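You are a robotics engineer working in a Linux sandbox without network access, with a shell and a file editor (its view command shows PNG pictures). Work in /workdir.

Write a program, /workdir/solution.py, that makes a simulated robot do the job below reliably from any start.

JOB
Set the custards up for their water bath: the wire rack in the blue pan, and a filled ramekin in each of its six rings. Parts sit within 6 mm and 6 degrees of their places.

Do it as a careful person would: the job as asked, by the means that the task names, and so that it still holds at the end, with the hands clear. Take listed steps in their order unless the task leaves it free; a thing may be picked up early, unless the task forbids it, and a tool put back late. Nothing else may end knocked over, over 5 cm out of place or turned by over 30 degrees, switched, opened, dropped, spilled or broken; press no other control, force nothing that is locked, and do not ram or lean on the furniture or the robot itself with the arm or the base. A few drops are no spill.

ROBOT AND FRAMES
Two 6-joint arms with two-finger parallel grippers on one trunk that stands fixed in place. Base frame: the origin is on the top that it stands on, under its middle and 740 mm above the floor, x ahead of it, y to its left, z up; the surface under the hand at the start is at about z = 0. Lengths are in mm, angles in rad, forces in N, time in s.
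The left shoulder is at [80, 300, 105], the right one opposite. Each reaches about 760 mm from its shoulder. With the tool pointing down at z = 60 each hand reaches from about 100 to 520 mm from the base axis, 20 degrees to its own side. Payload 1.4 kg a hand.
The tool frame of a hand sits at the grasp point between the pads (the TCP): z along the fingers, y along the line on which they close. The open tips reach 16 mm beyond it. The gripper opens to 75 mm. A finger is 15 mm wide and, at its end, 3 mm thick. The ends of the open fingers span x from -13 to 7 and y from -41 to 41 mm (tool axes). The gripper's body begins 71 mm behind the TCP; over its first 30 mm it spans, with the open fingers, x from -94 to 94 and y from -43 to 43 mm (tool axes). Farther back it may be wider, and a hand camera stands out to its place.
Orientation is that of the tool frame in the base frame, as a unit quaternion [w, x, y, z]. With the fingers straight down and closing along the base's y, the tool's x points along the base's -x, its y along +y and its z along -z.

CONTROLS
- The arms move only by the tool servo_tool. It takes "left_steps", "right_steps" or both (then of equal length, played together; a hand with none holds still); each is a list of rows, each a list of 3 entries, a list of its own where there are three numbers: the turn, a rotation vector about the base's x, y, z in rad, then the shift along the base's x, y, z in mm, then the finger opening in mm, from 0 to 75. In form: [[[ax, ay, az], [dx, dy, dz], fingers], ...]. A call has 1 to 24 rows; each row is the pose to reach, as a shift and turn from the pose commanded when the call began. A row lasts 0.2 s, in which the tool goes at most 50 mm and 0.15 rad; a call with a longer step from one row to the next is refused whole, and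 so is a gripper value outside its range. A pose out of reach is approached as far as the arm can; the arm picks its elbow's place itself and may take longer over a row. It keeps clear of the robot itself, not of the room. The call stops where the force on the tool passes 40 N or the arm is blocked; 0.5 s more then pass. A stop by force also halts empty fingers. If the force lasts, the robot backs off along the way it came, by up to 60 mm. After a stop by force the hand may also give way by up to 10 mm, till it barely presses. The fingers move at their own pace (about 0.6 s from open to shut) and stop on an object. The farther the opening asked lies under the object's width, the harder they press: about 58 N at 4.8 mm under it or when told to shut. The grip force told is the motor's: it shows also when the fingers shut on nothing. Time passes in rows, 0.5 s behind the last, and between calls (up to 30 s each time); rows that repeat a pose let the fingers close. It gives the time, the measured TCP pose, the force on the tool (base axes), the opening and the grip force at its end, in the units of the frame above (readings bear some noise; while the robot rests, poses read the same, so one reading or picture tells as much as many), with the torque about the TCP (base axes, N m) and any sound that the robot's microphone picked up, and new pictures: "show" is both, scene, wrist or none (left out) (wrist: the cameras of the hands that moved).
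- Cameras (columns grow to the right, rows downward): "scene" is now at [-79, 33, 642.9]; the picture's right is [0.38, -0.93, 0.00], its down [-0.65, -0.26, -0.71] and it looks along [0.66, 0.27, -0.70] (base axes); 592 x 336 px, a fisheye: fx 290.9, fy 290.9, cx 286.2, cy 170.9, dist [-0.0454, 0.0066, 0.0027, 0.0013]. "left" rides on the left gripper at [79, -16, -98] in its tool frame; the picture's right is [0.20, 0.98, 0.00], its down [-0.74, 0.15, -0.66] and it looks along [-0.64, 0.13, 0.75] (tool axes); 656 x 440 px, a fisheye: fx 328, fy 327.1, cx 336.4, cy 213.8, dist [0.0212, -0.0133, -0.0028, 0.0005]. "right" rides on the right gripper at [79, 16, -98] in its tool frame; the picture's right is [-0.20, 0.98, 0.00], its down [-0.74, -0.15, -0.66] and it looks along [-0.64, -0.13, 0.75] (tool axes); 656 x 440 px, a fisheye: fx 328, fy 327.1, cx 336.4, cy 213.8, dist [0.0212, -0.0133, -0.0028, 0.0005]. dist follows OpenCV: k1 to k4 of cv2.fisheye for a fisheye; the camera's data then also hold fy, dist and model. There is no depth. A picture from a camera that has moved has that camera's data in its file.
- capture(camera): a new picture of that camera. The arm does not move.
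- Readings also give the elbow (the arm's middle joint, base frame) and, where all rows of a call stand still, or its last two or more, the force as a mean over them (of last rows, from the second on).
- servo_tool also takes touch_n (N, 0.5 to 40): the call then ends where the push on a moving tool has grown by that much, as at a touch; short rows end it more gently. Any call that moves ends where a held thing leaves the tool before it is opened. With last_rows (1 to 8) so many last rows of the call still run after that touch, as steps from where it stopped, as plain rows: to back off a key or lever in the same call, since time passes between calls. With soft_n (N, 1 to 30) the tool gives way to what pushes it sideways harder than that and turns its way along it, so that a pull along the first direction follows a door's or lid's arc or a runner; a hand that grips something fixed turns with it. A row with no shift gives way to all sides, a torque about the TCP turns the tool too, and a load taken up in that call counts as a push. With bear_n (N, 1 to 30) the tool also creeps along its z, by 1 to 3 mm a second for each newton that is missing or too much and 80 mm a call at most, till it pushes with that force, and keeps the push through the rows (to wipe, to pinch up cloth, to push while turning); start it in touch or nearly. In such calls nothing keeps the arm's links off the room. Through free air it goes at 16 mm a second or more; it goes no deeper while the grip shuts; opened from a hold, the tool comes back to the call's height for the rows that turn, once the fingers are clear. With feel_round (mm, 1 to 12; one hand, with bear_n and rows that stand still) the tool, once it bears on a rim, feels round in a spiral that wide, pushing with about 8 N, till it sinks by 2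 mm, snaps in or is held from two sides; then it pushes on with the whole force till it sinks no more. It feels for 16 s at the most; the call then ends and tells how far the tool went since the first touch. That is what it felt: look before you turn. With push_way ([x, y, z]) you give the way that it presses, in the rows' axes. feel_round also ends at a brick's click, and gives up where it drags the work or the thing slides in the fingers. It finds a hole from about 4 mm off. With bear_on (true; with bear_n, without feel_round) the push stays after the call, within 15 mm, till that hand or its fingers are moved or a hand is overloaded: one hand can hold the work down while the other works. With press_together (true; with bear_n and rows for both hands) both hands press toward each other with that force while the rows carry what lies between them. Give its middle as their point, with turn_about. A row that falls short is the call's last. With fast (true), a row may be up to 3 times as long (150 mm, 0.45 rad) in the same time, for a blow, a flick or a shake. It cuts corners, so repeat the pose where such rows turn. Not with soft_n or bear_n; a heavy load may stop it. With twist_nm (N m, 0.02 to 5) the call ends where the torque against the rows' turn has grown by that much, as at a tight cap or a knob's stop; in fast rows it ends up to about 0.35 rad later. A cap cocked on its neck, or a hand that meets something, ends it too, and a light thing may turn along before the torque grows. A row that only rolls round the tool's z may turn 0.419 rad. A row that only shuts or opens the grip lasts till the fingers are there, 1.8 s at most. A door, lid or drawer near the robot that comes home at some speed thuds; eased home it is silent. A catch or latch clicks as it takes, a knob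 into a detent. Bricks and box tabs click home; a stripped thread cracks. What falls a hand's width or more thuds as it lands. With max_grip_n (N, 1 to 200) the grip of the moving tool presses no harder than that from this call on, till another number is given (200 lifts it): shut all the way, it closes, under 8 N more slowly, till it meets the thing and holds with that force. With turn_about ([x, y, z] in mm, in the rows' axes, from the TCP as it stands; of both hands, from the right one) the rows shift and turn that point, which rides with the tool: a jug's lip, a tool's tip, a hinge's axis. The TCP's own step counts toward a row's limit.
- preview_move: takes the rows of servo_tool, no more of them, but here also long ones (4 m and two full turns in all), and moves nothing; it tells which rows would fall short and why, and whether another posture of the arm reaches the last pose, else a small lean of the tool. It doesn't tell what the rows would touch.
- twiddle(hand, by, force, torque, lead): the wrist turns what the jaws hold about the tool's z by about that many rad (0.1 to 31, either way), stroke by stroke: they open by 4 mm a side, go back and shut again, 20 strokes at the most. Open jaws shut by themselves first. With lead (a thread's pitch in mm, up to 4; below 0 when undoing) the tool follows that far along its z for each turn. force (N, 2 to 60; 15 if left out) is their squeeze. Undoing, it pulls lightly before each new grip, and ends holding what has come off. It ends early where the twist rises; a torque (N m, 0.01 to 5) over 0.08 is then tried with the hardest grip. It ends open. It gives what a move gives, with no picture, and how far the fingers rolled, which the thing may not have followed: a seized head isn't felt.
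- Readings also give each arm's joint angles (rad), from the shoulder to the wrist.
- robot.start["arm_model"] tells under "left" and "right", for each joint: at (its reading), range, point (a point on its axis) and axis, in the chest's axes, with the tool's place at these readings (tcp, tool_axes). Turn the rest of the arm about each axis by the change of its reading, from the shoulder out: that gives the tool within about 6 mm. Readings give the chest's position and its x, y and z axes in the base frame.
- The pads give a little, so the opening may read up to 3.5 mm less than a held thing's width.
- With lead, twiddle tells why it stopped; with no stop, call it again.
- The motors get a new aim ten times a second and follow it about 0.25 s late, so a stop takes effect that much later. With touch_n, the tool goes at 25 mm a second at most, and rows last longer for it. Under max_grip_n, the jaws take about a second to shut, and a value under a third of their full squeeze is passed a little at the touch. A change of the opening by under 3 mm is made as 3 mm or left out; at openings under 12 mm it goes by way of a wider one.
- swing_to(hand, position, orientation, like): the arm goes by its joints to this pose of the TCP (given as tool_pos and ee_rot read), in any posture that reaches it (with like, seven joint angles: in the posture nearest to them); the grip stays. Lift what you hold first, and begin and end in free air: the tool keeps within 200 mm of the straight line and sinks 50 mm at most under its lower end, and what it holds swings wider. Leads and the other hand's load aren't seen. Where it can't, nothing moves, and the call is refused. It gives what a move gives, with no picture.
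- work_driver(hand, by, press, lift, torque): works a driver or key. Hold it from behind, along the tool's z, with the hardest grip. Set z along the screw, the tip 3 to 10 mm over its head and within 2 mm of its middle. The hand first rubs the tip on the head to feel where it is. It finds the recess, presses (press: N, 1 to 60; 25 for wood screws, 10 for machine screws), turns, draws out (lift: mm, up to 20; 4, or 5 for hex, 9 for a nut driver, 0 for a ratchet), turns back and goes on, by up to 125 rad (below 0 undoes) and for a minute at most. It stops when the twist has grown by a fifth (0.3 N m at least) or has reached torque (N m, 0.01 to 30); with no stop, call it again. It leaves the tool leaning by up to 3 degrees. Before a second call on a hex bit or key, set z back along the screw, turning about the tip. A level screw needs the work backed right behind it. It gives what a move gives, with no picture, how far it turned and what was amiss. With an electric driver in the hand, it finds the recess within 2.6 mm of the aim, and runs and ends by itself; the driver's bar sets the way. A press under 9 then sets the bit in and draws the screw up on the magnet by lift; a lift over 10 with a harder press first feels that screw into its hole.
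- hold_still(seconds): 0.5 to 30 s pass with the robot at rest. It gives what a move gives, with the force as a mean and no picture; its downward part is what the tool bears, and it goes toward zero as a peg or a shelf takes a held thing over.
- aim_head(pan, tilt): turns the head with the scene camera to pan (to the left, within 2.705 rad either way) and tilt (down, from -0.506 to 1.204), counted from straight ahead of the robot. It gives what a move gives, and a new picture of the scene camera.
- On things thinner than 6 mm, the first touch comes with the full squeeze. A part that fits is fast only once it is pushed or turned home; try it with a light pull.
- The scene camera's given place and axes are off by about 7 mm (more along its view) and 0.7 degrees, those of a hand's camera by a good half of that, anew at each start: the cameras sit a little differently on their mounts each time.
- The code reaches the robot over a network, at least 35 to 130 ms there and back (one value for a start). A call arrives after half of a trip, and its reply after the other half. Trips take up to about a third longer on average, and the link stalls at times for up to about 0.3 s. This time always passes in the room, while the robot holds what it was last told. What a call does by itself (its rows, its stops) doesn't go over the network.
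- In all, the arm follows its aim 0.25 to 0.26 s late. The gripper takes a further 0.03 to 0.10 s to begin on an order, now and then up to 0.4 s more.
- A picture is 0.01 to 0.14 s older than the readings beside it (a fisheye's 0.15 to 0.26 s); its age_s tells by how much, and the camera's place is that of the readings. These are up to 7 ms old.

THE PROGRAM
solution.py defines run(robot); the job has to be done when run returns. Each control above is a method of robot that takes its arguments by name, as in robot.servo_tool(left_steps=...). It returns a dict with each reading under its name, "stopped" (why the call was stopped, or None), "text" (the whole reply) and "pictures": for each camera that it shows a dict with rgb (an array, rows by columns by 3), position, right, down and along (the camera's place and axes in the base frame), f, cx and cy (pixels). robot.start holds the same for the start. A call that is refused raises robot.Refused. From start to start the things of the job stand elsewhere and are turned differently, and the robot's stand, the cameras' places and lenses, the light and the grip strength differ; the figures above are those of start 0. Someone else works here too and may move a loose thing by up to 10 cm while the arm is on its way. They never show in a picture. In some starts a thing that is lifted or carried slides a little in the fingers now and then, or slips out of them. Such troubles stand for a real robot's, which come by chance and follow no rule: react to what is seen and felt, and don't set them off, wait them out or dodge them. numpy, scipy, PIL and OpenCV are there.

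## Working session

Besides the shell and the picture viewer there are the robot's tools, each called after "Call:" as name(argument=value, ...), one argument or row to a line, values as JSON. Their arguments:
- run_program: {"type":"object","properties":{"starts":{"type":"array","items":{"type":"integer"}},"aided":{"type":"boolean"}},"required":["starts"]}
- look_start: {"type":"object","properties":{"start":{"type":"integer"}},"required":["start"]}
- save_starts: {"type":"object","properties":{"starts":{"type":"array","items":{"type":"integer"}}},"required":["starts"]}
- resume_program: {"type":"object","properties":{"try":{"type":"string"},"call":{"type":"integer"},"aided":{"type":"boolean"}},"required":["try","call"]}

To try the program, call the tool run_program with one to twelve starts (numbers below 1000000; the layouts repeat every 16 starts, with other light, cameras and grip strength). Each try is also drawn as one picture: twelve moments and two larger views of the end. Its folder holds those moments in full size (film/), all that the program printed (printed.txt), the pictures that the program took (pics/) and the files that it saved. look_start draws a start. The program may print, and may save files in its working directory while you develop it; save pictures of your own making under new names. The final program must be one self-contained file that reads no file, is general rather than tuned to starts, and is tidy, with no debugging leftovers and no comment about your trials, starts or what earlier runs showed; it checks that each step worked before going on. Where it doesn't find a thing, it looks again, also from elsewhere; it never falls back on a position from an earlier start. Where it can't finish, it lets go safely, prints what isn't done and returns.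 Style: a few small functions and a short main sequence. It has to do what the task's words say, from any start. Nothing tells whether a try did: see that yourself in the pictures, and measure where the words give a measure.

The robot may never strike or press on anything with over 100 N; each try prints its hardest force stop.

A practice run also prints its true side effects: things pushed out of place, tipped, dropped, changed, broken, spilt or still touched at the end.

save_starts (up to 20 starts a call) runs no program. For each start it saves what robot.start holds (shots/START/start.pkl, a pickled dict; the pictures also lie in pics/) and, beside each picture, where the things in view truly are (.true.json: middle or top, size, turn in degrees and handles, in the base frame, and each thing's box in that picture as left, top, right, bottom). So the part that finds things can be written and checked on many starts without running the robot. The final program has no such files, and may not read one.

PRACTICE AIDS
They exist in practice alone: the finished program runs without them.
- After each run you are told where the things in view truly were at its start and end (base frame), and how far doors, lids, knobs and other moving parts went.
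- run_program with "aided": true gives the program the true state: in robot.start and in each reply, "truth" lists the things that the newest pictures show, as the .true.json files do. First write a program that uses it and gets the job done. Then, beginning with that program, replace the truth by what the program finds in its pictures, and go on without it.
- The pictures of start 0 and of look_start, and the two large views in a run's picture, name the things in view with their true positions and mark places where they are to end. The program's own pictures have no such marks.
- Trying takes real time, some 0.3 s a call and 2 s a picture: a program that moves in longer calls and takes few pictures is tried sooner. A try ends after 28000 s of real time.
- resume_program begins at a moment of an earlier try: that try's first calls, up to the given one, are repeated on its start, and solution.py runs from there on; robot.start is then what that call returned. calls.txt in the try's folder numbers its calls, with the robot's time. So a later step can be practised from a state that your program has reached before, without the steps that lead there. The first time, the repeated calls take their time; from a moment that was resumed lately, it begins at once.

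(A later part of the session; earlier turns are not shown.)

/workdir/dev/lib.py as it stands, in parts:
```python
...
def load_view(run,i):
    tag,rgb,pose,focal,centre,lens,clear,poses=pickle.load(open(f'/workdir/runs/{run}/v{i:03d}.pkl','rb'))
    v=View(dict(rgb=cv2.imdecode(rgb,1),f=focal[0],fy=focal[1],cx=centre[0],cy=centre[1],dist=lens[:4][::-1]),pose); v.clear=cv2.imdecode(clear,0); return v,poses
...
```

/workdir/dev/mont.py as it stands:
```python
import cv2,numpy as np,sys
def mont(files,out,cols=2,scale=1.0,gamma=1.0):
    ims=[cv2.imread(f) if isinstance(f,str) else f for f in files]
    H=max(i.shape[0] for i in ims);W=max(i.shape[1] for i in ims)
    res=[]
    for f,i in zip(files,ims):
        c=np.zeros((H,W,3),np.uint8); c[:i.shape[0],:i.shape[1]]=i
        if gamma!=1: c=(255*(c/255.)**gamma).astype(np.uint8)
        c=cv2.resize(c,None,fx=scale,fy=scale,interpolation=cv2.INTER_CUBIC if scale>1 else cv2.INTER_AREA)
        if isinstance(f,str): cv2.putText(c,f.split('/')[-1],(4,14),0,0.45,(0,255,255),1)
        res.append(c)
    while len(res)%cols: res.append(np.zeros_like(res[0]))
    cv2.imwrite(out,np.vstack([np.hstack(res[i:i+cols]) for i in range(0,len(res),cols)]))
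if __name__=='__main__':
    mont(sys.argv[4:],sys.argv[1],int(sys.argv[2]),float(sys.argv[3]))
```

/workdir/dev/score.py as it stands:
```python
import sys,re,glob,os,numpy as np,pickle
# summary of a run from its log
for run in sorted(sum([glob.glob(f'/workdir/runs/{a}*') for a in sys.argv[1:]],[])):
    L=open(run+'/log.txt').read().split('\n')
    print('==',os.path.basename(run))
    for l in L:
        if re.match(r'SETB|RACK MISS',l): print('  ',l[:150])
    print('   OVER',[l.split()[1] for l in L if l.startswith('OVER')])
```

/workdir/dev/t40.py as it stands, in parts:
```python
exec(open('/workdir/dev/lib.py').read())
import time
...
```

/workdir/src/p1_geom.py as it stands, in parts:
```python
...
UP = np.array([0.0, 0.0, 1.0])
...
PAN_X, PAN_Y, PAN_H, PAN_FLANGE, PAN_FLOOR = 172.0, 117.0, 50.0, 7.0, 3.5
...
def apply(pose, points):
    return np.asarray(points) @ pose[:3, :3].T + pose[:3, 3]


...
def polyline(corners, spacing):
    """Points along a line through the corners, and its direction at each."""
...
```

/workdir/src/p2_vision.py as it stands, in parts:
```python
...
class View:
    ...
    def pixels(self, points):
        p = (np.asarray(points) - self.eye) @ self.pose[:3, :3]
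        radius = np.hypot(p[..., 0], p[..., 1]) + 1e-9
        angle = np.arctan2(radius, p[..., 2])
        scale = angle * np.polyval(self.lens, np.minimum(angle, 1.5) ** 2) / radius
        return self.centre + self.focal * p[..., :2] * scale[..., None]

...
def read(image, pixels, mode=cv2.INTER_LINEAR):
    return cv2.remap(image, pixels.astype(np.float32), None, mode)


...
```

Call:
run_program(
  starts=[2,1,4,8,9,10],
  aided=true,
)

```text
start 2: the program ran to its end; ended at 814 s after 501 calls; force stops 0; side effects: none; picture: runs/019_start2/film.png
truly, at the start (base frame, mm): enamel pan middle [369.0, 240.0, 25.0], turned -88.0 degrees; wire rack middle [353.0, 549.0, 47.0], turned 0.0 degrees; filled ramekin middle [165.0, -206.0, 30.0], turned 12.0 degrees; filled ramekin middle [326.0, -152.0, 34.0], turned -75.0 degrees; filled ramekin middle [468.0, -247.0, 30.0], turned 55.0 degrees; filled ramekin middle [188.0, 108.0, 24.0], turned -96.0 degrees; filled ramekin middle [344.0, -35.0, 34.0], turned -6.0 degrees; filled ramekin middle [528.0, -106.0, 30.0], turned -141.0 degrees; bath leaflet middle [630.0, 223.0, 133.0], turned -89.0 degrees; ramekin board middle [335.0, -93.0, 5.0], turned -98.0 degrees
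truly, at the end (base frame, mm): enamel pan middle [369.0, 240.0, 25.0], turned -88.0 degrees; wire rack middle [367.0, 237.0, 51.0], turned -87.0 degrees; filled ramekin middle [426.0, 130.0, 37.0], turned 33.0 degrees; filled ramekin middle [309.0, 342.0, 37.0], turned 58.0 degrees; filled ramekin middle [319.0, 127.0, 37.0], turned 166.0 degrees; filled ramekin middle [416.0, 347.0, 37.0], turned -30.0 degrees; filled ramekin middle [421.0, 239.0, 37.0], turned 50.0 degrees; filled ramekin middle [313.0, 235.0, 37.0], turned 51.0 degrees; ramekin board middle [335.0, -93.0, 5.0], turned -98.0 degrees
Setback: the rack does not sit in the middle of the pan
Setback: the fingers missed the ramekin
The rack and all six ramekins are set.

start 1: the program ran to its end; ended at 827 s after 509 calls; force stops 0; side effects: none; picture: runs/019_start1/film.png
truly, at the start (base frame, mm): enamel pan middle [376.0, 221.0, 25.0], turned -89.0 degrees; wire rack middle [354.0, 580.0, 47.0], turned -5.0 degrees; filled ramekin middle [211.0, -231.0, 24.0], turned -176.0 degrees; filled ramekin middle [345.0, -165.0, 34.0], turned -75.0 degrees; filled ramekin middle [537.0, -241.0, 29.0], turned 157.0 degrees; filled ramekin middle [178.0, 101.0, 24.0], turned 7.0 degrees; filled ramekin middle [361.0, -47.0, 34.0], turned -6.0 degrees; filled ramekin middle [479.0, -64.0, 34.0], turned 17.0 degrees; ramekin board middle [353.0, -106.0, 5.0], turned -98.0 degrees; bath leaflet middle [623.0, 230.0, 133.0], turned -90.0 degrees
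truly, at the end (base frame, mm): enamel pan middle [376.0, 221.0, 25.0], turned -89.0 degrees; wire rack middle [373.0, 218.0, 51.0], turned -89.0 degrees; filled ramekin middle [316.0, 325.0, 37.0], turned -66.0 degrees; filled ramekin middle [429.0, 110.0, 37.0], turned -1.0 degrees; filled ramekin middle [321.0, 110.0, 37.0], turned -81.0 degrees; filled ramekin middle [425.0, 327.0, 37.0], turned 69.0 degrees; filled ramekin middle [428.0, 218.0, 37.0], turned 89.0 degrees; filled ramekin middle [320.0, 216.0, 37.0], turned 116.0 degrees; ramekin board middle [353.0, -106.0, 5.0], turned -98.0 degrees
Setback: cannot see the rack
Setback: stopped in row 4 (right hand): the held thing left the tool; the commanded pose is now the measured one
Setback: the fingers missed the ramekin
The rack and all six ramekins are set.

start 4: the program ran to its end; ended at 858 s after 525 calls; force stops 0; side effects: none; picture: runs/019_start4/film.png
truly, at the start (base frame, mm): enamel pan middle [389.0, 224.0, 25.0], turned -90.0 degrees; wire rack middle [344.0, 558.0, 47.0], turned 5.0 degrees; filled ramekin middle [181.0, -256.0, 24.0], turned 100.0 degrees; filled ramekin middle [385.0, -153.0, 34.0], turned -1.0 degrees; filled ramekin middle [539.0, -187.0, 30.0], turned 67.0 degrees; filled ramekin middle [126.0, 8.0, 24.0], turned 7.0 degrees; filled ramekin middle [337.0, -42.0, 34.0], turned 4.0 degrees; filled ramekin middle [494.0, -64.0, 34.0], turned 174.0 degrees; ramekin board middle [339.0, -102.0, 5.0], turned -88.0 degrees; bath leaflet middle [627.0, 212.0, 133.0], turned -91.0 degrees
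truly, at the end (base frame, mm): enamel pan middle [389.0, 224.0, 25.0], turned -90.0 degrees; wire rack middle [386.0, 222.0, 51.0], turned -90.0 degrees; filled ramekin middle [440.0, 114.0, 37.0], turned 139.0 degrees; filled ramekin middle [333.0, 114.0, 37.0], turned 95.0 degrees; filled ramekin middle [332.0, 222.0, 37.0], turned -174.0 degrees; filled ramekin middle [441.0, 331.0, 37.0], turned 89.0 degrees; filled ramekin middle [439.0, 221.0, 37.0], turned 62.0 degrees; filled ramekin middle [331.0, 332.0, 37.0], turned -114.0 degrees; ramekin board middle [339.0, -102.0, 5.0], turned -88.0 degrees
Setback: the ramekin has been moved
Setback: the fingers missed the ramekin
Setback: the fingers missed the ramekin
Setback: the fingers missed the ramekin
Setback: the fingers missed the ramekin
Setback: the fingers missed the ramekin
The rack and all six ramekins are set.

start 8: the program ran to its end; ended at 1081 s after 660 calls; force stops 0; side effects: none; picture: runs/019_start8/film.png
truly, at the start (base frame, mm): enamel pan middle [372.0, 227.0, 25.0], turned -89.0 degrees; wire rack middle [383.0, 575.0, 47.0], turned -1.0 degrees; filled ramekin middle [155.0, -192.0, 31.0], turned -168.0 degrees; filled ramekin middle [408.0, -235.0, 31.0], turned 175.0 degrees; filled ramekin middle [534.0, -227.0, 29.0], turned -128.0 degrees; filled ramekin middle [219.0, -52.0, 34.0], turned -21.0 degrees; filled ramekin middle [338.0, -52.0, 34.0], turned 2.0 degrees; filled ramekin middle [544.0, -68.0, 24.0], turned -13.0 degrees; bath leaflet middle [609.0, 232.0, 133.0], turned -88.0 degrees; ramekin board middle [338.0, -111.0, 5.0], turned -90.0 degrees
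truly, at the end (base frame, mm): enamel pan middle [372.0, 227.0, 25.0], turned -89.0 degrees; wire rack middle [373.0, 226.0, 51.0], turned -89.0 degrees; filled ramekin middle [429.0, 119.0, 37.0], turned -130.0 degrees; filled ramekin middle [320.0, 225.0, 37.0], turned -65.0 degrees; filled ramekin middle [319.0, 117.0, 37.0], turned 6.0 degrees; filled ramekin middle [426.0, 335.0, 37.0], turned 53.0 degrees; filled ramekin middle [428.0, 226.0, 37.0], turned 63.0 degrees; filled ramekin middle [317.0, 333.0, 37.0], turned 160.0 degrees; ramekin board middle [338.0, -111.0, 5.0], turned -90.0 degrees; bath leaflet middle [609.0, 232.0, 133.0], turned -88.0 degrees
Setback: the rack has caught on the pan's rim
Setback: the rack has caught on the pan's rim
Setback: stopped in row 7 (left hand): the held thing left the tool; the commanded pose is now the measured one
Setback: the rack has caught on the pan's rim
Setback: the rack does not sit in the middle of the pan
Setback: stopped in row 6 (right hand): the held thing left the tool; the commanded pose is now the measured one
The rack and all six ramekins are set.

start 9: the program ran to its end; ended at 849 s after 524 calls; force stops 0; side effects: none; picture: runs/019_start9/film.png
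truly, at the start (base frame, mm): enamel pan middle [386.0, 235.0, 25.0], turned -86.0 degrees; wire rack middle [414.0, 566.0, 47.0], turned 0.0 degrees; filled ramekin middle [154.0, -203.0, 31.0], turned -103.0 degrees; filled ramekin middle [292.0, -192.0, 34.0], turned -127.0 degrees; filled ramekin middle [480.0, -151.0, 34.0], turned -6.0 degrees; filled ramekin middle [129.0, 4.0, 29.0], turned -28.0 degrees; filled ramekin middle [329.0, -27.0, 34.0], turned 4.0 degrees; filled ramekin middle [447.0, -22.0, 34.0], turned 27.0 degrees; bath leaflet middle [623.0, 230.0, 133.0], turned -90.0 degrees; ramekin board middle [331.0, -86.0, 5.0], turned -88.0 degrees
truly, at the end (base frame, mm): enamel pan middle [386.0, 235.0, 25.0], turned -86.0 degrees; wire rack middle [387.0, 233.0, 51.0], turned -85.0 degrees; filled ramekin middle [325.0, 336.0, 37.0], turned -42.0 degrees; filled ramekin middle [333.0, 228.0, 37.0], turned -18.0 degrees; filled ramekin middle [342.0, 120.0, 37.0], turned 101.0 degrees; filled ramekin middle [448.0, 129.0, 37.0], turned 25.0 degrees; filled ramekin middle [434.0, 345.0, 37.0], turned 63.0 degrees; filled ramekin middle [443.0, 237.0, 37.0], turned 66.0 degrees; ramekin board middle [331.0, -86.0, 5.0], turned -88.0 degrees
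Setback: the fingers missed the ramekin
Setback: the fingers missed the ramekin
Setback: the fingers missed the ramekin
Setback: the fingers missed the ramekin
Setback: the fingers missed the ramekin
Setback: the fingers missed the ramekin
The rack and all six ramekins are set.

start 10: the program ran to its end; ended at 907 s after 561 calls; force stops 0; side effects: none; picture: runs/019_start10/film.png
truly, at the start (base frame, mm): enamel pan middle [373.0, 244.0, 25.0], turned -95.0 degrees; wire rack middle [340.0, 570.0, 47.0], turned -8.0 degrees; filled ramekin middle [163.0, -135.0, 32.0], turned 86.0 degrees; filled ramekin middle [340.0, -150.0, 34.0], turned -64.0 degrees; filled ramekin middle [499.0, -212.0, 30.0], turned 144.0 degrees; filled ramekin middle [140.0, 11.0, 30.0], turned 41.0 degrees; filled ramekin middle [335.0, -31.0, 34.0], turned 5.0 degrees; filled ramekin middle [524.0, -53.0, 30.0], turned 150.0 degrees; bath leaflet middle [623.0, 230.0, 133.0], turned -90.0 degrees; ramekin board middle [338.0, -90.0, 5.0], turned -87.0 degrees
truly, at the end (base frame, mm): enamel pan middle [373.0, 244.0, 25.0], turned -95.0 degrees; wire rack middle [371.0, 244.0, 51.0], turned -95.0 degrees; filled ramekin middle [417.0, 132.0, 37.0], turned 124.0 degrees; filled ramekin middle [327.0, 356.0, 37.0], turned 71.0 degrees; filled ramekin middle [310.0, 140.0, 37.0], turned -124.0 degrees; filled ramekin middle [435.0, 346.0, 37.0], turned 125.0 degrees; filled ramekin middle [427.0, 239.0, 37.0], turned 62.0 degrees; filled ramekin middle [317.0, 249.0, 37.0], turned -64.0 degrees; ramekin board middle [338.0, -90.0, 5.0], turned -87.0 degrees
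Setback: the pan is not where it was seen
Setback: the rack has caught on the pan's rim
Setback: the rack has caught on the pan's rim
The rack and all six ramekins are set.
```

```bash
cd /workdir && python3 dev/score.py 019 | cut -c1-120; grep -n -B14 "SETBACK.*missed" runs/019_start9/log.txt | cut -c1-190 | head -48
```

```text
== 019_start1
   RACK MISS 0.99 [-0.   0.   0.5 -1.3 -2.6  3.2] 0.38 1.29
   SETBACK 168.3 cannot see the rack
   SETBACK 311.5 stopped in row 4 (right hand): the held thing left the tool; the commanded pose is now the measured one
   SETBACK 670.5 the fingers missed the ramekin
   OVER ['2.1', '0.58', '2.47', '1.06', '1.85', '2.39']
== 019_start10
   SETBACK 64.0 the pan is not where it was seen
   SETBACK 147.1 the rack has caught on the pan's rim
   SETBACK 236.9 the rack has caught on the pan's rim
   RACK MISS 0.98 [-0.  -0.   0.7  0.6  0.7  3.3] 0.95 0.36
   OVER ['1.55', '2.17', '2.63', '2.26', '2.01', '1.36']
== 019_start2
   RACK MISS 1.0 [-0.  -0.   0.9  1.7 -3.4  3.3] 0.33 1.76
   SETBACK 92.0 the rack does not sit in the middle of the pan
   RACK MISS 1.0 [-0.  -0.   0.9  1.6 -3.3  3.3] 0.38 2.07
   RACK MISS 1.0 [-0.  -0.   1.4 -0.1 -2.8  3.3] 0.33 1.39
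   SETBACK 541.3 the fingers missed the ramekin
   OVER ['1.72', '2.33', '4.51', '1.11', '2.39', '2.66']
== 019_start4
   RACK MISS 0.98 [-0.  -0.   0.5 -1.5 -1.3  3.2] 0.34 2.01
   SETBACK 414.4 the ramekin has been moved
   SETBACK 444.0 the fingers missed the ramekin
   SETBACK 474.1 the fingers missed the ramekin
   SETBACK 604.7 the fingers missed the ramekin
   SETBACK 634.4 the fingers missed the ramekin
   SETBACK 663.8 the fingers missed the ramekin
   OVER ['1.07', '1.13', '2.37', '2.62', '1.66', '1.18']
== 019_start8
   SETBACK 71.5 the rack has caught on the pan's rim
   SETBACK 160.2 the rack has caught on the pan's rim
   SETBACK 224.6 stopped in row 7 (left hand): the held thing left the tool; the commanded pose is now the measured one
   SETBACK 282.1 the rack has caught on the pan's rim
   RACK MISS 0.99 [-0.  -0.   0.8 -1.1 -5.7  3.3] 0.67 1.49
   SETBACK 386.2 the rack does not sit in the middle of the pan
   RACK MISS 0.97 [-0.  -0.   1.  -1.5 -5.7  3.3] 0.56 2.28
   RACK MISS 0.97 [-0.  -0.   0.1  2.5 -0.8  3.3] 0.57 1.58
   SETBACK 586.3 stopped in row 6 (right hand): the held thing left the tool; the commanded pose is now the measured one
   OVER ['2.71', '2.41', '2.73', '1.87', '0.96', '2.17']
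== 019_start9
   RACK MISS 0.93 [-0.  -0.  -0.4  0.9 -2.2  3.2] 0.49 0.78
   SETBACK 126.0 the fingers missed the ramekin
   SETBACK 155.4 the fingers missed the ramekin
   SETBACK 184.5 the fingers missed the ramekin
   SETBACK 273.3 the fingers missed the ramekin
   SETBACK 302.6 the fingers missed the ramekin
   SETBACK 331.2 the fingers missed the ramekin
   OVER ['1.71', '2.46', '3.38', '2.48', '0.9', '2.39']
112-  snap 25 cups
113-   pinch -1 12 12.0 -0.05
114-    . l t 117.8 n 4 at [118.4  28.6 151.2] miss [ 0.1  0.  -0.3 -0.7  0.4 -0. ] F [1.0, 0.9, -0.2] w 27.9  
115-    . l t 119.7 n 7 at [80.7 -6.5 96. ] miss [ 0.3 -0.  -0.1  0.3  2.8  0.9] F [0.6, -0.2, 0.8] w 27.9  
116-  snap 26 ramekin
117-ramekin 1.0 122 [128.2  -2.5  54.9  -7.1  -0.6 -77.5] d [-0.5 -0.2 -0.1  0.2  0.3  0.4]
118-    . l t 121.0 n 7 at [80.6 -8.2 86.2] miss [ 0.5  0.3 -0.1 -4.7  0.  26.4] F [-0.8, -0.4, 1.1] w 27.9  ["left hand out of reach, approached as far as the arm can: row 3 (row 3: the arm
119-  snap 27 ramekin
120-ramekin 0.99 115 [128.1  -2.7  55.3  -7.2  -0.3 -77.6] d [-0.3 -0.1 -0.1 -0.1 -0.2  0.4]
121-    . l t 122.1 n 6 at [80.6 -8.2 86.2] miss [ 0.8  0.4  0.1 -5.   0.1 30. ] F [0.7, -0.9, 0.8] w 27.9  ["left hand out of reach, approached as far as the arm can: row 2 (row 2: the arm 
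122-    . l t 122.9 n 4 at [80.8 -8.2 84. ] miss [ 0.6  0.   0.  -3.3  0.1 18.8] F [0.3, -1.4, 1.2] w 27.9  ["left hand out of reach, approached as far as the arm can: row 1 (row 1: the arm 
123-    . l t 123.7 n 4 at [81.4 -7.9 84. ] miss [ 0.6  0.1  0.2 -2.7  0.3 19.4] F [-0.2, -1.2, 1.3] w 27.9  ["left hand out of reach, approached as far as the arm can: row 1 (row 1: the arm
124-    . l t 124.4 n 4 at [81.4 -7.9 84. ] miss [ 0.6  0.1  0.1 -2.9  0.2 19.5] F [-0.6, -0.1, 1.0] w 27.9  ["left hand out of reach, approached as far as the arm can: row 1 (row 1: the arm
125-    . l t 126.0 n 4 at [81.5 -7.2 82.3] miss [ 0.1 -0.  -0.   0.1  0.7 -1.8] F [0.0, -0.5, 0.1] w 0.0  
126:SETBACK 126.0 the fingers missed the ramekin
--
149-  snap 32 cups
150-   pinch -1 12 12.0 -0.05
151-    . l t 147.4 n 4 at [119.5  28.8 148. ] miss [ 0.3  0.1  0.1  0.3  1.1 -1.3] F [0.1, -1.2, 1.7] w 27.9  
152-    . l t 149.4 n 7 at [78.9 -6.4 97.2] miss [ 0.2  0.2 -0.2 -1.6  2.9  2.5] F [0.0, -0.1, 1.8] w 27.9  
153-  snap 33 ramekin
154-ramekin 1.0 123 [127.3  -2.2  54.6  -7.2  -0.7 -77.5] d [-0.3 -0.3 -0.1 -0.6  0.6  0.4]
155-    . l t 150.7 n 7 at [80.2 -7.9 85.8] miss [ 0.2  0.3  0.1 -4.2  0.1 26.6] F [-0.5, -1.4, 2.3] w 27.9  ["left hand out of reach, approached as far as the arm can: row 3 (row 3: the arm
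156-  snap 34 ramekin
157-ramekin 0.99 116 [128.2  -2.   54.1  -7.1  -0.3 -77.6] d [-0.4  0.1 -0.1  0.9  0.3 -0.5]
158-    . l t 151.5 n 6 at [80.2 -7.9 85.8] miss [ 0.7  0.3  0.2 -5.7 -0.3 30.8] F [0.1, -0.9, 0.8] w 27.9  ["left hand out of reach, approached as far as the arm can: row 1 (row 1: the arm 
159-    . l t 152.3 n 4 at [80.2 -7.9 85.8] miss [ 0.5  0.2  0.2 -4.  -0.2 21.5] F [0.0, 0.2, 0.5] w 27.9  ["left hand out of reach, approached as far as the arm can: row 1 (row 1: the arm w
160-    . l t 153.1 n 4 at [80.2 -7.9 85.8] miss [ 0.5  0.2  0.2 -4.  -0.2 21.5] F [-0.1, 0.0, 0.9] w 27.9  ["left hand out of reach, approached as far as the arm can: row 1 (row 1: the arm 
161-    . l t 153.8 n 4 at [80.2 -7.9 85.8] miss [ 0.5  0.2  0.2 -4.  -0.2 21.5] F [0.0, -0.6, 1.2] w 27.9  ["left hand out of reach, approached as far as the arm can: row 1 (row 1: the arm 
162-    . l t 155.4 n 4 at [80.6 -8.6 85.6] miss [-0.2 -0.1  0.   0.4 -0.7 -0.1] F [-1.0, -1.0, 0.8] w 0.0  
163:SETBACK 155.4 the fingers missed the ramekin
--
185-  snap 39 cups
186-   pinch -1 12 12.0 -0.07
187-    . l t 176.5 n 4 at [117.6  31.  148.7] miss [-0.3 -0.   0.1 -0.2  0.7  0.6] F [1.3, -2.4, 1.3] w 27.9  
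188-    . l t 178.5 n 7 at [80.8 -9.  97.3] miss [-0.2  0.1 -0.5  0.5  0.5  3. ] F [0.6, -0.1, 1.6] w 27.9  
189-  snap 40 ramekin
190-ramekin 1.0 125 [127.7  -2.4  55.2  -7.2  -0.6 -77.5] d [-0.5 -0.2 -0.1 -0.2  0.7  1.1]
191-    . l t 179.8 n 7 at [81.9 -9.8 82.6] miss [ 0.4  0.1  0.1 -2.7 -1.7 22.7] F [0.4, -1.1, 2.0] w 27.9  ["left hand out of reach, approached as far as the arm can: row 3 (row 3: the arm 
192-  snap 41 ramekin
193-ramekin 1.0 116 [128.1  -2.5  54.7  -7.3  -0.3 -77.6] d [-0.2 -0.1 -0.   0.4 -0.1 -0.5]
194-    . l t 180.7 n 5 at [81.3 -9.5 82.6] miss [ 0.7  0.2  0.2 -4.3 -1.5 27.1] F [-1.0, -0.5, 1.5] w 27.9  ["left hand out of reach, approached as far as the arm can: row 1 (row 1: the arm
195-    . l t 181.4 n 4 at [81.3 -9.5 82.6] miss [ 0.5  0.2  0.1 -3.  -1.  19. ] F [0.3, 0.9, 1.1] w 27.9  ["left hand out of reach, approached as far as the arm can: row 1 (row 1: the arm w
196-    . l t 182.2 n 4 at [81.3 -9.5 82.6] miss [ 0.5  0.2  0.1 -3.  -1.  19. ] F [1.0, 0.9, 1.2] w 27.9  ["left hand out of reach, approached as far as the arm can: row 1 (row 1: the arm w
197-    . l t 182.9 n 4 at [81.3 -9.5 82.6] miss [ 0.5  0.2  0.1 -3.  -1.  19. ] F [0.1, 0.4, 1.2] w 27.9  ["left hand out of reach, approached as far as the arm can: row 1 (row 1: the arm w
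198-    . l t 184.5 n 4 at [ 81.8 -10.1  81.3] miss [-0.2  0.   0.1  0.6 -0.5 -1.2] F [-0.2, -0.5, 1.0] w 0.0  
199:SETBACK 184.5 the fingers missed the ramekin
--
```

```bash
cd /workdir && sed -n '20,80p' runs/019_start8/log.txt | cut -c1-190
```

```text
rack 0.96 376 [381.9 574.6   0.   -0.4   0.1  -0.6] d [-0.  0.  0.  0.  0. -0.]
learn left [ 0.  -0.7  0.3  2.5  1.2 -1.7 11.9 -4.9 -5. ] [381.7 572.8   0.   -0.2   0.1  -0.6]
    . l t 28.5 n 13 at [334.  237.3 148.4] miss [-0.7  0.1 -0.2  0.4  0.6 -1.6] F [3.0, 0.8, 1.7] w 75.0  
  snap 5 pan
pan 0.82 101 [371.7 226.   -4.2   1.9  -0.2 -88. ] d [  0.2   1.9   1.1 -16.9 -11.7  -4.2]
    . l t 32.3 n 15 at [345.8  88.8  90.9] miss [-0.3 -0.3  0.5 -0.6  0.8  1. ] F [3.9, -3.3, 1.4] w 75.0  
   search pan 0.69 46 -> 0.87 57
  snap 6 pan
pan 0.87 57 [370.5 219.9  -6.5   0.    0.6 -88.6] d [-0.8 -1.9 -0.5 -1.2 -6.1 -2.3]
    . l t 34.4 n 4 at [345.7  88.5  91. ] miss [ 0.1 -0.1 -0.2 -0.1 -0.3  0. ] F [0.8, -0.5, 0.4] w 46.1  
    . l t 39.8 n 24 at [375.  571.1  62.7] miss [ 0.2 -0.1 -0.5  0.4 -1.9 -0.1] F [-2.9, -2.7, -1.2] w 46.1  
  snap 7 rack
rack 0.95 251 [381.5 575.    0.4  -0.2  -0.1  -0.5] d [ 0.2  0.1  0.1 -0.2  2.2  0.4]
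    . l t 41.8 n 6 at [375.1 576.1  29.8] miss [-0.  -0.2 -0.1  0.4  1.   2.6] F [-0.1, 0.3, 1.0] w 46.1  
  snap 8 rack
rack 0.9 217 [381.2 575.8   0.3  -0.2  -0.1  -0.4] d [ 0.  -0.   0.1 -0.3  0.7 -0.1]
    . l t 43.4 n 4 at [375.  575.3  22.3] miss [ 0.  -0.1  0.1  0.6 -0.5 -0.9] F [0.2, 0.9, 0.6] w 46.1  
    . l t 45.0 n 4 at [374.1 575.4  21.7] miss [-0.2  0.1  0.1 -0.9  0.1 -0.6] F [1.3, 1.4, 1.8] w 26.6  
    . l t 47.4 n 9 at [379.2 572.9  67.8] miss [ -1.1   1.2  -0.   -1.6  -2.6 -12.3] F [-2.9, -3.3, -5.9] w 26.6  
  snap 9 rack
rack 0.9 191 [379.4 572.9  68.1   1.2   1.1  -0.4] d [ 0.1  0.   0.1  0.2 -0.   0.2]
    . l t 49.4 n 6 at [313.4 572.3  79. ] miss [-0.5  0.6  0.1  1.1 -0.4 -1.1] F [3.1, 2.2, -3.0] w 26.6  
    . l t 53.4 n 17 at [313.  573.6  80.9] miss [-1.8 -1.2  0.  -0.   1.6  0.6] F [2.1, 0.5, -2.0] w 26.6  
  snap 10 rack
rack 0.92 199 [313.2 573.4  80.9  -1.5   1.8 -57.7] d [ 0.  -0.3 -0.   0.2 -0.1  0. ]
    . l t 56.7 n 13 at [308.8 343.8  76.5] miss [-0.2 -0.  -0.1 -3.6 -0.4  4.3] F [1.9, 1.6, -3.8] w 26.2  
  snap 11 rack
rack 0.91 194 [308.8 346.5  73.   -0.1  -1.9 -88.6] d [ 2.7 -0.1  0.1 -0.   2.7 -3.4]
    . l t 59.3 n 9 at [370.4 224.3  78.4] miss [ 1.2 -0.1  0.1 -0.2  3.9 -1.6] F [3.1, -0.1, -2.8] w 26.2  
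  snap 12 rack
rack 0.89 191 [370.5 224.1  78.2  -0.3  -1.2 -88.5] d [-0.  -0.2  0.   0.1 -0.2 -0.3]
    . l t 61.1 n 5 at [372.2 219.3  57.5] miss [ 0.2 -0.  -0.   1.7 -0.7  2. ] F [0.5, -0.6, -3.4] w 26.2  
    . l t 62.5 n 4 at [370.8 219.7  55.1] miss [ 0.1  0.1 -0.  -0.2 -0.1 -1. ] F [1.2, 0.2, -2.1] w 26.2  
  snap 13 rack
rack 0.9 193 [370.8 219.6  55.2   0.3   0.  -88.6] d [-0.2  0.2  0.1 -0.  -0.1  0.2]
  snap 14 pan
HOVER pan 0.79 52 [371.7 220.3  -2.6  -0.2   1.1 -88. ] [-0.5 -0.2  0.6  1.2  0.4  4. ]
    . l t 64.3 n 5 at [370.3 219.3  37. ] miss [-0.4  0.1 -0.  -1.3 -0.9  1.6] F [0.9, 0.1, -3.5] w 26.2  
    . l t 65.7 n 4 at [370.8 219.8  36.4] miss [-0.3  0.1  0.1 -0.4 -0.1  0.5] F [-0.5, -0.2, -2.1] w 26.2  
  snap 15 rack
rack 0.92 198 [370.7 219.6  36.4   0.2   0.4 -88. ] d [-0.   0.  -0.1 -0.1 -0.1 -0. ]
  snap 16 pan
HOVER pan 0.76 30 [371.4 220.2  -3.2  -0.2   1.3 -87.5] [-0.2  0.   0.5 -0.2 -0.1 -0.6]
    . l t 67.3 n 4 at [371.4 219.2  27.9] miss [-0.3 -0.2 -0.4 -0.1 -0.9 -0.4] F [0.5, -0.4, -3.1] w 26.2  
    . l t 68.7 n 4 at [371.7 220.8  27.9] miss [ 0.2 -0.2  0.1  0.1  0.8 -0.2] F [0.1, 0.7, -3.8] w 26.2  
    . l t 70.1 n 4 at [371.2 219.7  22.6] miss [-0.2 -0.2  0.  -0.3 -0.4  4.7] F [0.1, 1.4, -0.4] w 26.2  
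    . l t 71.5 n 4 at [370.7 219.9  19.3] miss [-0.2 -0.1 -0.1 -0.8 -0.3  6.7] F [-4.0, 1.2, 3.3] w 26.2  
SETBACK 71.5 the rack has caught on the pan's rim
    . l t 72.8 n 4 at [370.3 220.7  21.8] miss [  0.5   0.8   0.4  -0.2   0.8 -14.8] F [-2.0, 0.7, -4.1] w 26.0  
    . l t 74.2 n 4 at [369.9 221.   34.4] miss [ 0.4  0.5 -0.1 -0.1  1.6 -2.7] F [0.1, -0.4, -4.5] w 26.0  
    . l t 75.8 n 5 at [371.5 220.3  56. ] miss [-0.   0.1  0.2  0.7  0.7  0.8] F [-0.4, -0.5, -5.4] w 26.0  
    . l t 77.4 n 5 at [370.5 222.2  77.9] miss [-0.3 -0.1 -0.3 -0.  -1.8 -0.3] F [-0.1, 0.3, -5.9] w 26.0  
    . l t 80.0 n 10 at [313.  344.5  78.1] miss [-0.6 -0.8  0.2  3.8 -1.8  5.1] F [2.3, 0.3, -3.3] w 26.0  
    . l t 83.6 n 15 at [313.4 572.4  76.8] miss [ 0.2  0.2 -0.6  0.4 -1.1 -4. ] F [-2.3, -2.9, -5.3] w 26.0  
    . l t 88.4 n 21 at [377.  573.3  67.7] miss [ 0.2  1.   0.  -1.9  0.4 -0.4] F [-2.3, -1.5, -5.5] w 26.0  
    . l t 89.8 n 4 at [380.9 576.4  55.2] miss [ 0.2  0.8  0.3  0.   0.5 -2.6] F [1.7, 2.4, -4.1] w 26.0  
    . l t 91.2 n 4 at [380.2 574.2  44.9] miss [-0.3  0.1  0.  -1.  -1.5 -0.3] F [7.6, 5.8, -1.9] w 26.0  
    . l t 92.6 n 4 at [381.6 575.4  37.8] miss [ 0.  -0.3  0.   0.3 -0.4  3. ] F [2.0, 2.5, -3.8] w 26.0  
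    . l t 94.0 n 4 at [381.6 575.4  29. ] miss [ 0.  -0.3  0.   0.3 -0.4  1.2] F [0.4, 0.3, -3.3] w 26.0  
    . l t 95.3 n 4 at [380.8 575.4  19.5] miss [ 0.2 -0.2  0.  -0.5 -0.4  0.5] F [0.5, 0.1, -3.2] w 26.0  
    . l t 96.7 n 4 at [382.7 577.3  10.5] miss [ 0.3 -0.3 -0.1  1.4  1.4  1. ] F [1.3, 1.2, -1.0] w 25.5  
```

```bash
cd /workdir && grep -h -o "hand out of reach.*" runs/019_start*/log.txt | sed 's/row [0-9]*/row N/g' | sort | uniq -c | sort -rn | cut -c1-220; for s in 1 2 4 8 9 10; do echo "== $s"; grep -A1 "snap [0-9]* pan" runs/019_start$s/log.txt | grep "^pan\|HOVER" | head -4 | cut -c1-150; done; python3 - <<'E'
import sys; sys.path.insert(0,'/workdir/dev')
from mont import *
mont([cv2.imread(f'/workdir/runs/019_start{s}/v006.jpg') for s in (8,10,2,1)],'/workdir/pics/a.png',2,1)
E
```

```text
     18 hand out of reach, approached as far as the arm can: row N (row N: the arm would meet the robot's body; short by 5.0 mm and 0.0 rad)"]
     15 hand out of reach, approached as far as the arm can: row N (row N: the arm would meet the robot's body; short by 4.0 mm and 0.0 rad)"]
      7 hand out of reach, approached as far as the arm can: row N (row N: the arm would meet the robot's body; short by 10.0 mm and 0.0 rad)"]
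      5 hand out of reach, approached as far as the arm can: row N (row N: the arm would meet the robot's body; short by 3.0 mm and 0.0 rad)"]
      4 hand out of reach, approached as far as the arm can: row N (row N: the arm would meet the robot's body; short by 6.0 mm and 0.0 rad)"]
      3 hand out of reach, approached as far as the arm can: row N (row N: the arm would meet the robot's body; short by 7.0 mm and 0.0 rad)"]
      1 hand out of reach, approached as far as the arm can: row N (row N: the arm would meet the robot's body; short by 9.0 mm and 0.0 rad)"]
      1 hand out of reach, approached as far as the arm can: row N (row N: the arm would meet the robot's body; short by 8.0 mm and 0.0 rad)"]
      1 hand out of reach, approached as far as the arm can: row N (row N: the arm would meet the robot's body; short by 11.0 mm and 0.0 rad)"]
      1 hand out of reach, approached as far as the arm can: row N (row N: the arm would meet the other arm; short by 26.0 mm and 0.105 rad)']
== 1
pan 1.0 126 [373.9 220.8  -1.9   0.5   0.2 -89.9] d [ -0.2   0.5  -0.5 -18.1   4.   -1.9]
pan 0.98 63 [375.1 221.1  -2.1   0.4   0.2 -89.5] d [-0.  -0.   0.3  1.2  0.3 -0.2]
HOVER pan 0.86 59 [375.2 221.1  -2.3   0.4   0.5 -89.5] [-0.2 -0.  -0.   0.1 -0.  -0.2]
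HOVER pan 0.88 35 [376.  221.1  -2.2   0.4   0.4 -89.4] [ 0.1 -0.   0.2  0.7  0.   0.1]
== 2
pan 0.92 114 [365.8 239.5  -2.    0.8   0.7 -89.8] d [ -0.7   0.8  -1.8 -17.5  15.2  -2. ]
pan 0.94 63 [370.8 238.6  -3.2   0.6   0.7 -89.4] d [-0.  -0.2  0.4  5.  -0.9 -1.1]
HOVER pan 0.95 62 [371.1 238.6  -0.9   0.6  -0.3 -88.7] [ 1.  -0.1  0.7  0.3 -0.   2.2]
HOVER pan 0.6 21 [371.5 238.6  -1.9   0.6  -0.3 -88.6] [ 0.   0.   0.1  0.4  0.  -0.9]
== 4
pan 1.0 114 [386.6 223.5  -1.    0.5   0.3 -90.6] d [ -0.3   0.5   0.  -24.   -6.5  -1. ]
pan 0.95 61 [389.8 223.8  -0.1   0.4   0.5 -90.6] d [-0.1 -0.1  0.1  3.2  0.3  0.9]
HOVER pan 0.84 59 [390.1 223.8  -0.2   0.4   0.1 -90.4] [ 0.4 -0.   0.1  0.4 -0.  -0.1]
HOVER pan 0.93 14 [389.2 223.8  -0.5   0.4   0.1 -90.3] [-0.   0.1  0.2 -1.   0.  -0.3]
== 8
pan 0.82 101 [371.7 226.   -4.2   1.9  -0.2 -88. ] d [  0.2   1.9   1.1 -16.9 -11.7  -4.2]
pan 0.87 57 [370.5 219.9  -6.5   0.    0.6 -88.6] d [-0.8 -1.9 -0.5 -1.2 -6.1 -2.3]
HOVER pan 0.79 52 [371.7 220.3  -2.6  -0.2   1.1 -88. ] [-0.5 -0.2  0.6  1.2  0.4  4. ]
HOVER pan 0.76 30 [371.4 220.2  -3.2  -0.2   1.3 -87.5] [-0.2  0.   0.5 -0.2 -0.1 -0.6]
== 9
pan 0.99 103 [383.7 231.1  -1.8  -0.    0.3 -85. ] d [-0.3 -0.   0.2 -5.4  0.4 -1.8]
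pan 1.0 68 [386.9 232.9  -2.2  -0.2   0.5 -84.9] d [-0.2 -0.2  0.1  3.2  1.8 -0.4]
HOVER pan 0.99 71 [388.3 233.1  -1.3  -0.2  -0.  -85.3] [ 0.5 -0.  -0.4  1.4  0.1  0.9]
HOVER pan 0.65 20 [388.  233.   -1.7  -0.2  -0.1 -85.2] [ 0.   0.   0.1 -0.4 -0.  -0.3]
== 10
pan 0.83 86 [373.3 238.   -9.5   1.8  -0.4 -94.2] d [ 0.4  1.8  0.2 -1.5 -5.5 -9.5]
pan 0.93 67 [370.5 239.6  -6.8   1.4   0.1 -95.5] d [-0.6 -0.4 -1.3 -2.8  1.6  2.7]
HOVER pan 0.56 39 [372.9 239.5  -2.5   1.2   0.4 -95.1] [-0.3 -0.2  0.4  2.4 -0.1  4.3]
pan 0.82 84 [374.  237.3  -9.6   2.    0.1 -94.3] d [-0.1  2.   0.  -1.1 -7.1 -9.6]
```

View /workdir/pics/a.png

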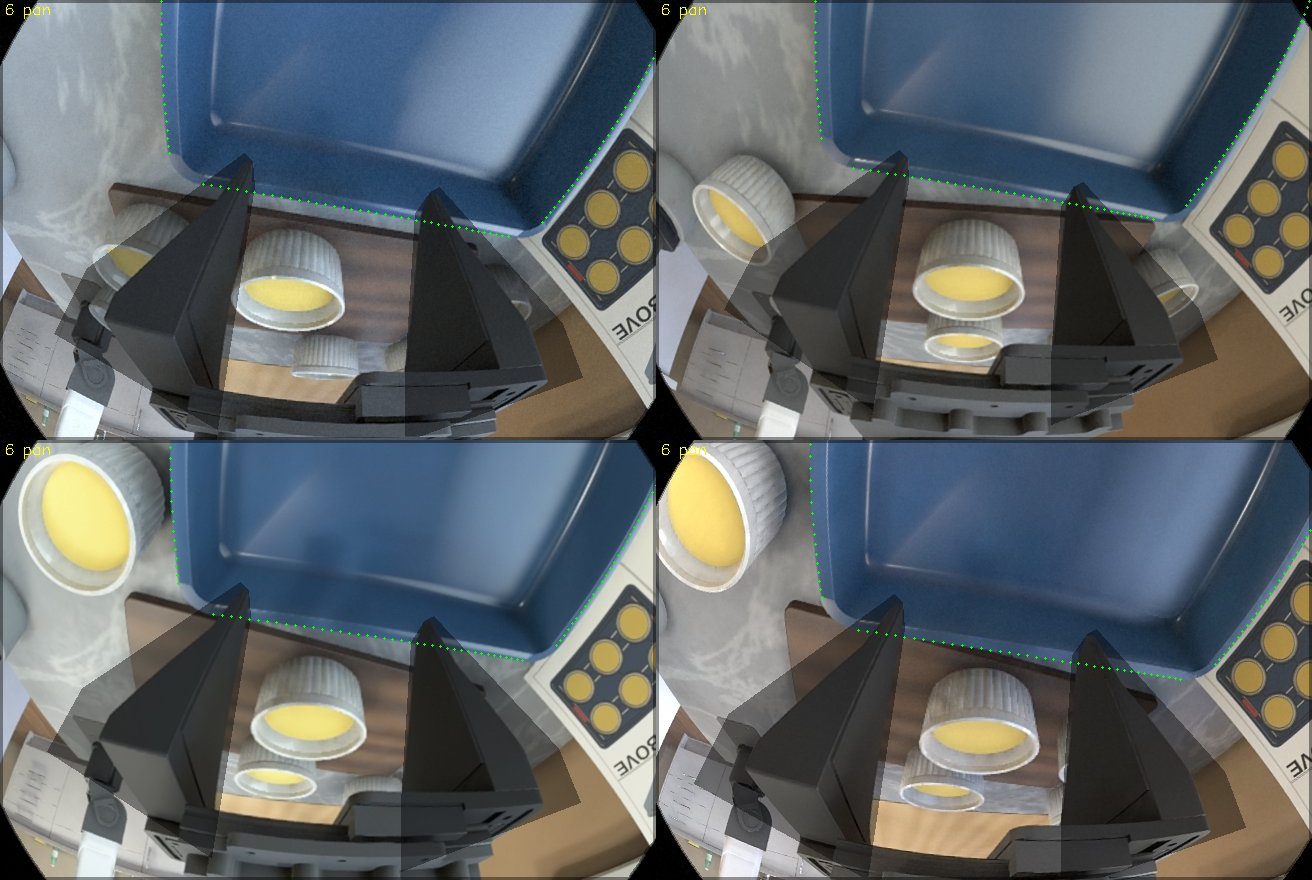

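```bash
cd /workdir && cat > dev/t41.py <<'E'
exec(open('/workdir/dev/lib.py').read())
note=lambda *a:None
def strips(v,pose):
    out=[]
    x,y,z=PAN_X,PAN_Y,PAN_H-.5
    sides = [((x, 16 - y), (x, y - 16)), ((x - 16, y), (16 - x, y)),((-x, y - 16), (-x, 16 - y)), ((16 - x, -y), (x - 16, -y))]
    for a,b in sides:
        p,al=polyline([(*a,z),(*b,z)],1.5); o=np.cross(al,UP)
        P=p[None]+np.arange(16,-24,-.5)[:,None,None]*o[None]
        px=v.pixels(apply(pose,P)); im=read((255*(v.rgb[:,:,::-1]/255)**.75).astype(np.uint8),px)
        im[32,::6]=(0,255,0); im[46,::6]=(0,0,255)
        out+= [im,np.full((80,3,3),255,np.uint8)]
    return np.hstack(out)
rows=[]
for a in sys.argv[1:]:
    run,i=a.split(':'); v,(P,)=load_view(run,int(i)); im=strips(v,P); cv2.putText(im,a[4:],(2,10),0,.4,(0,255,255)); rows+=[im,np.full((3,im.shape[1],3),255,np.uint8)]
h=len(rows)//2
cv2.imwrite('pics/a.png',np.hstack([np.vstack(rows[:h]),np.vstack(rows[h:])]))
E
python3 dev/t41.py $(for i in 5 6 14; do for s in 1 2 4 8 9 10; do echo 019_start$s:$i; done; done) 018_start0:5 018_start3:5 018_start5:5 018_start6:5 018_start7:5 016_start1:5
```

```text
(no output)
```

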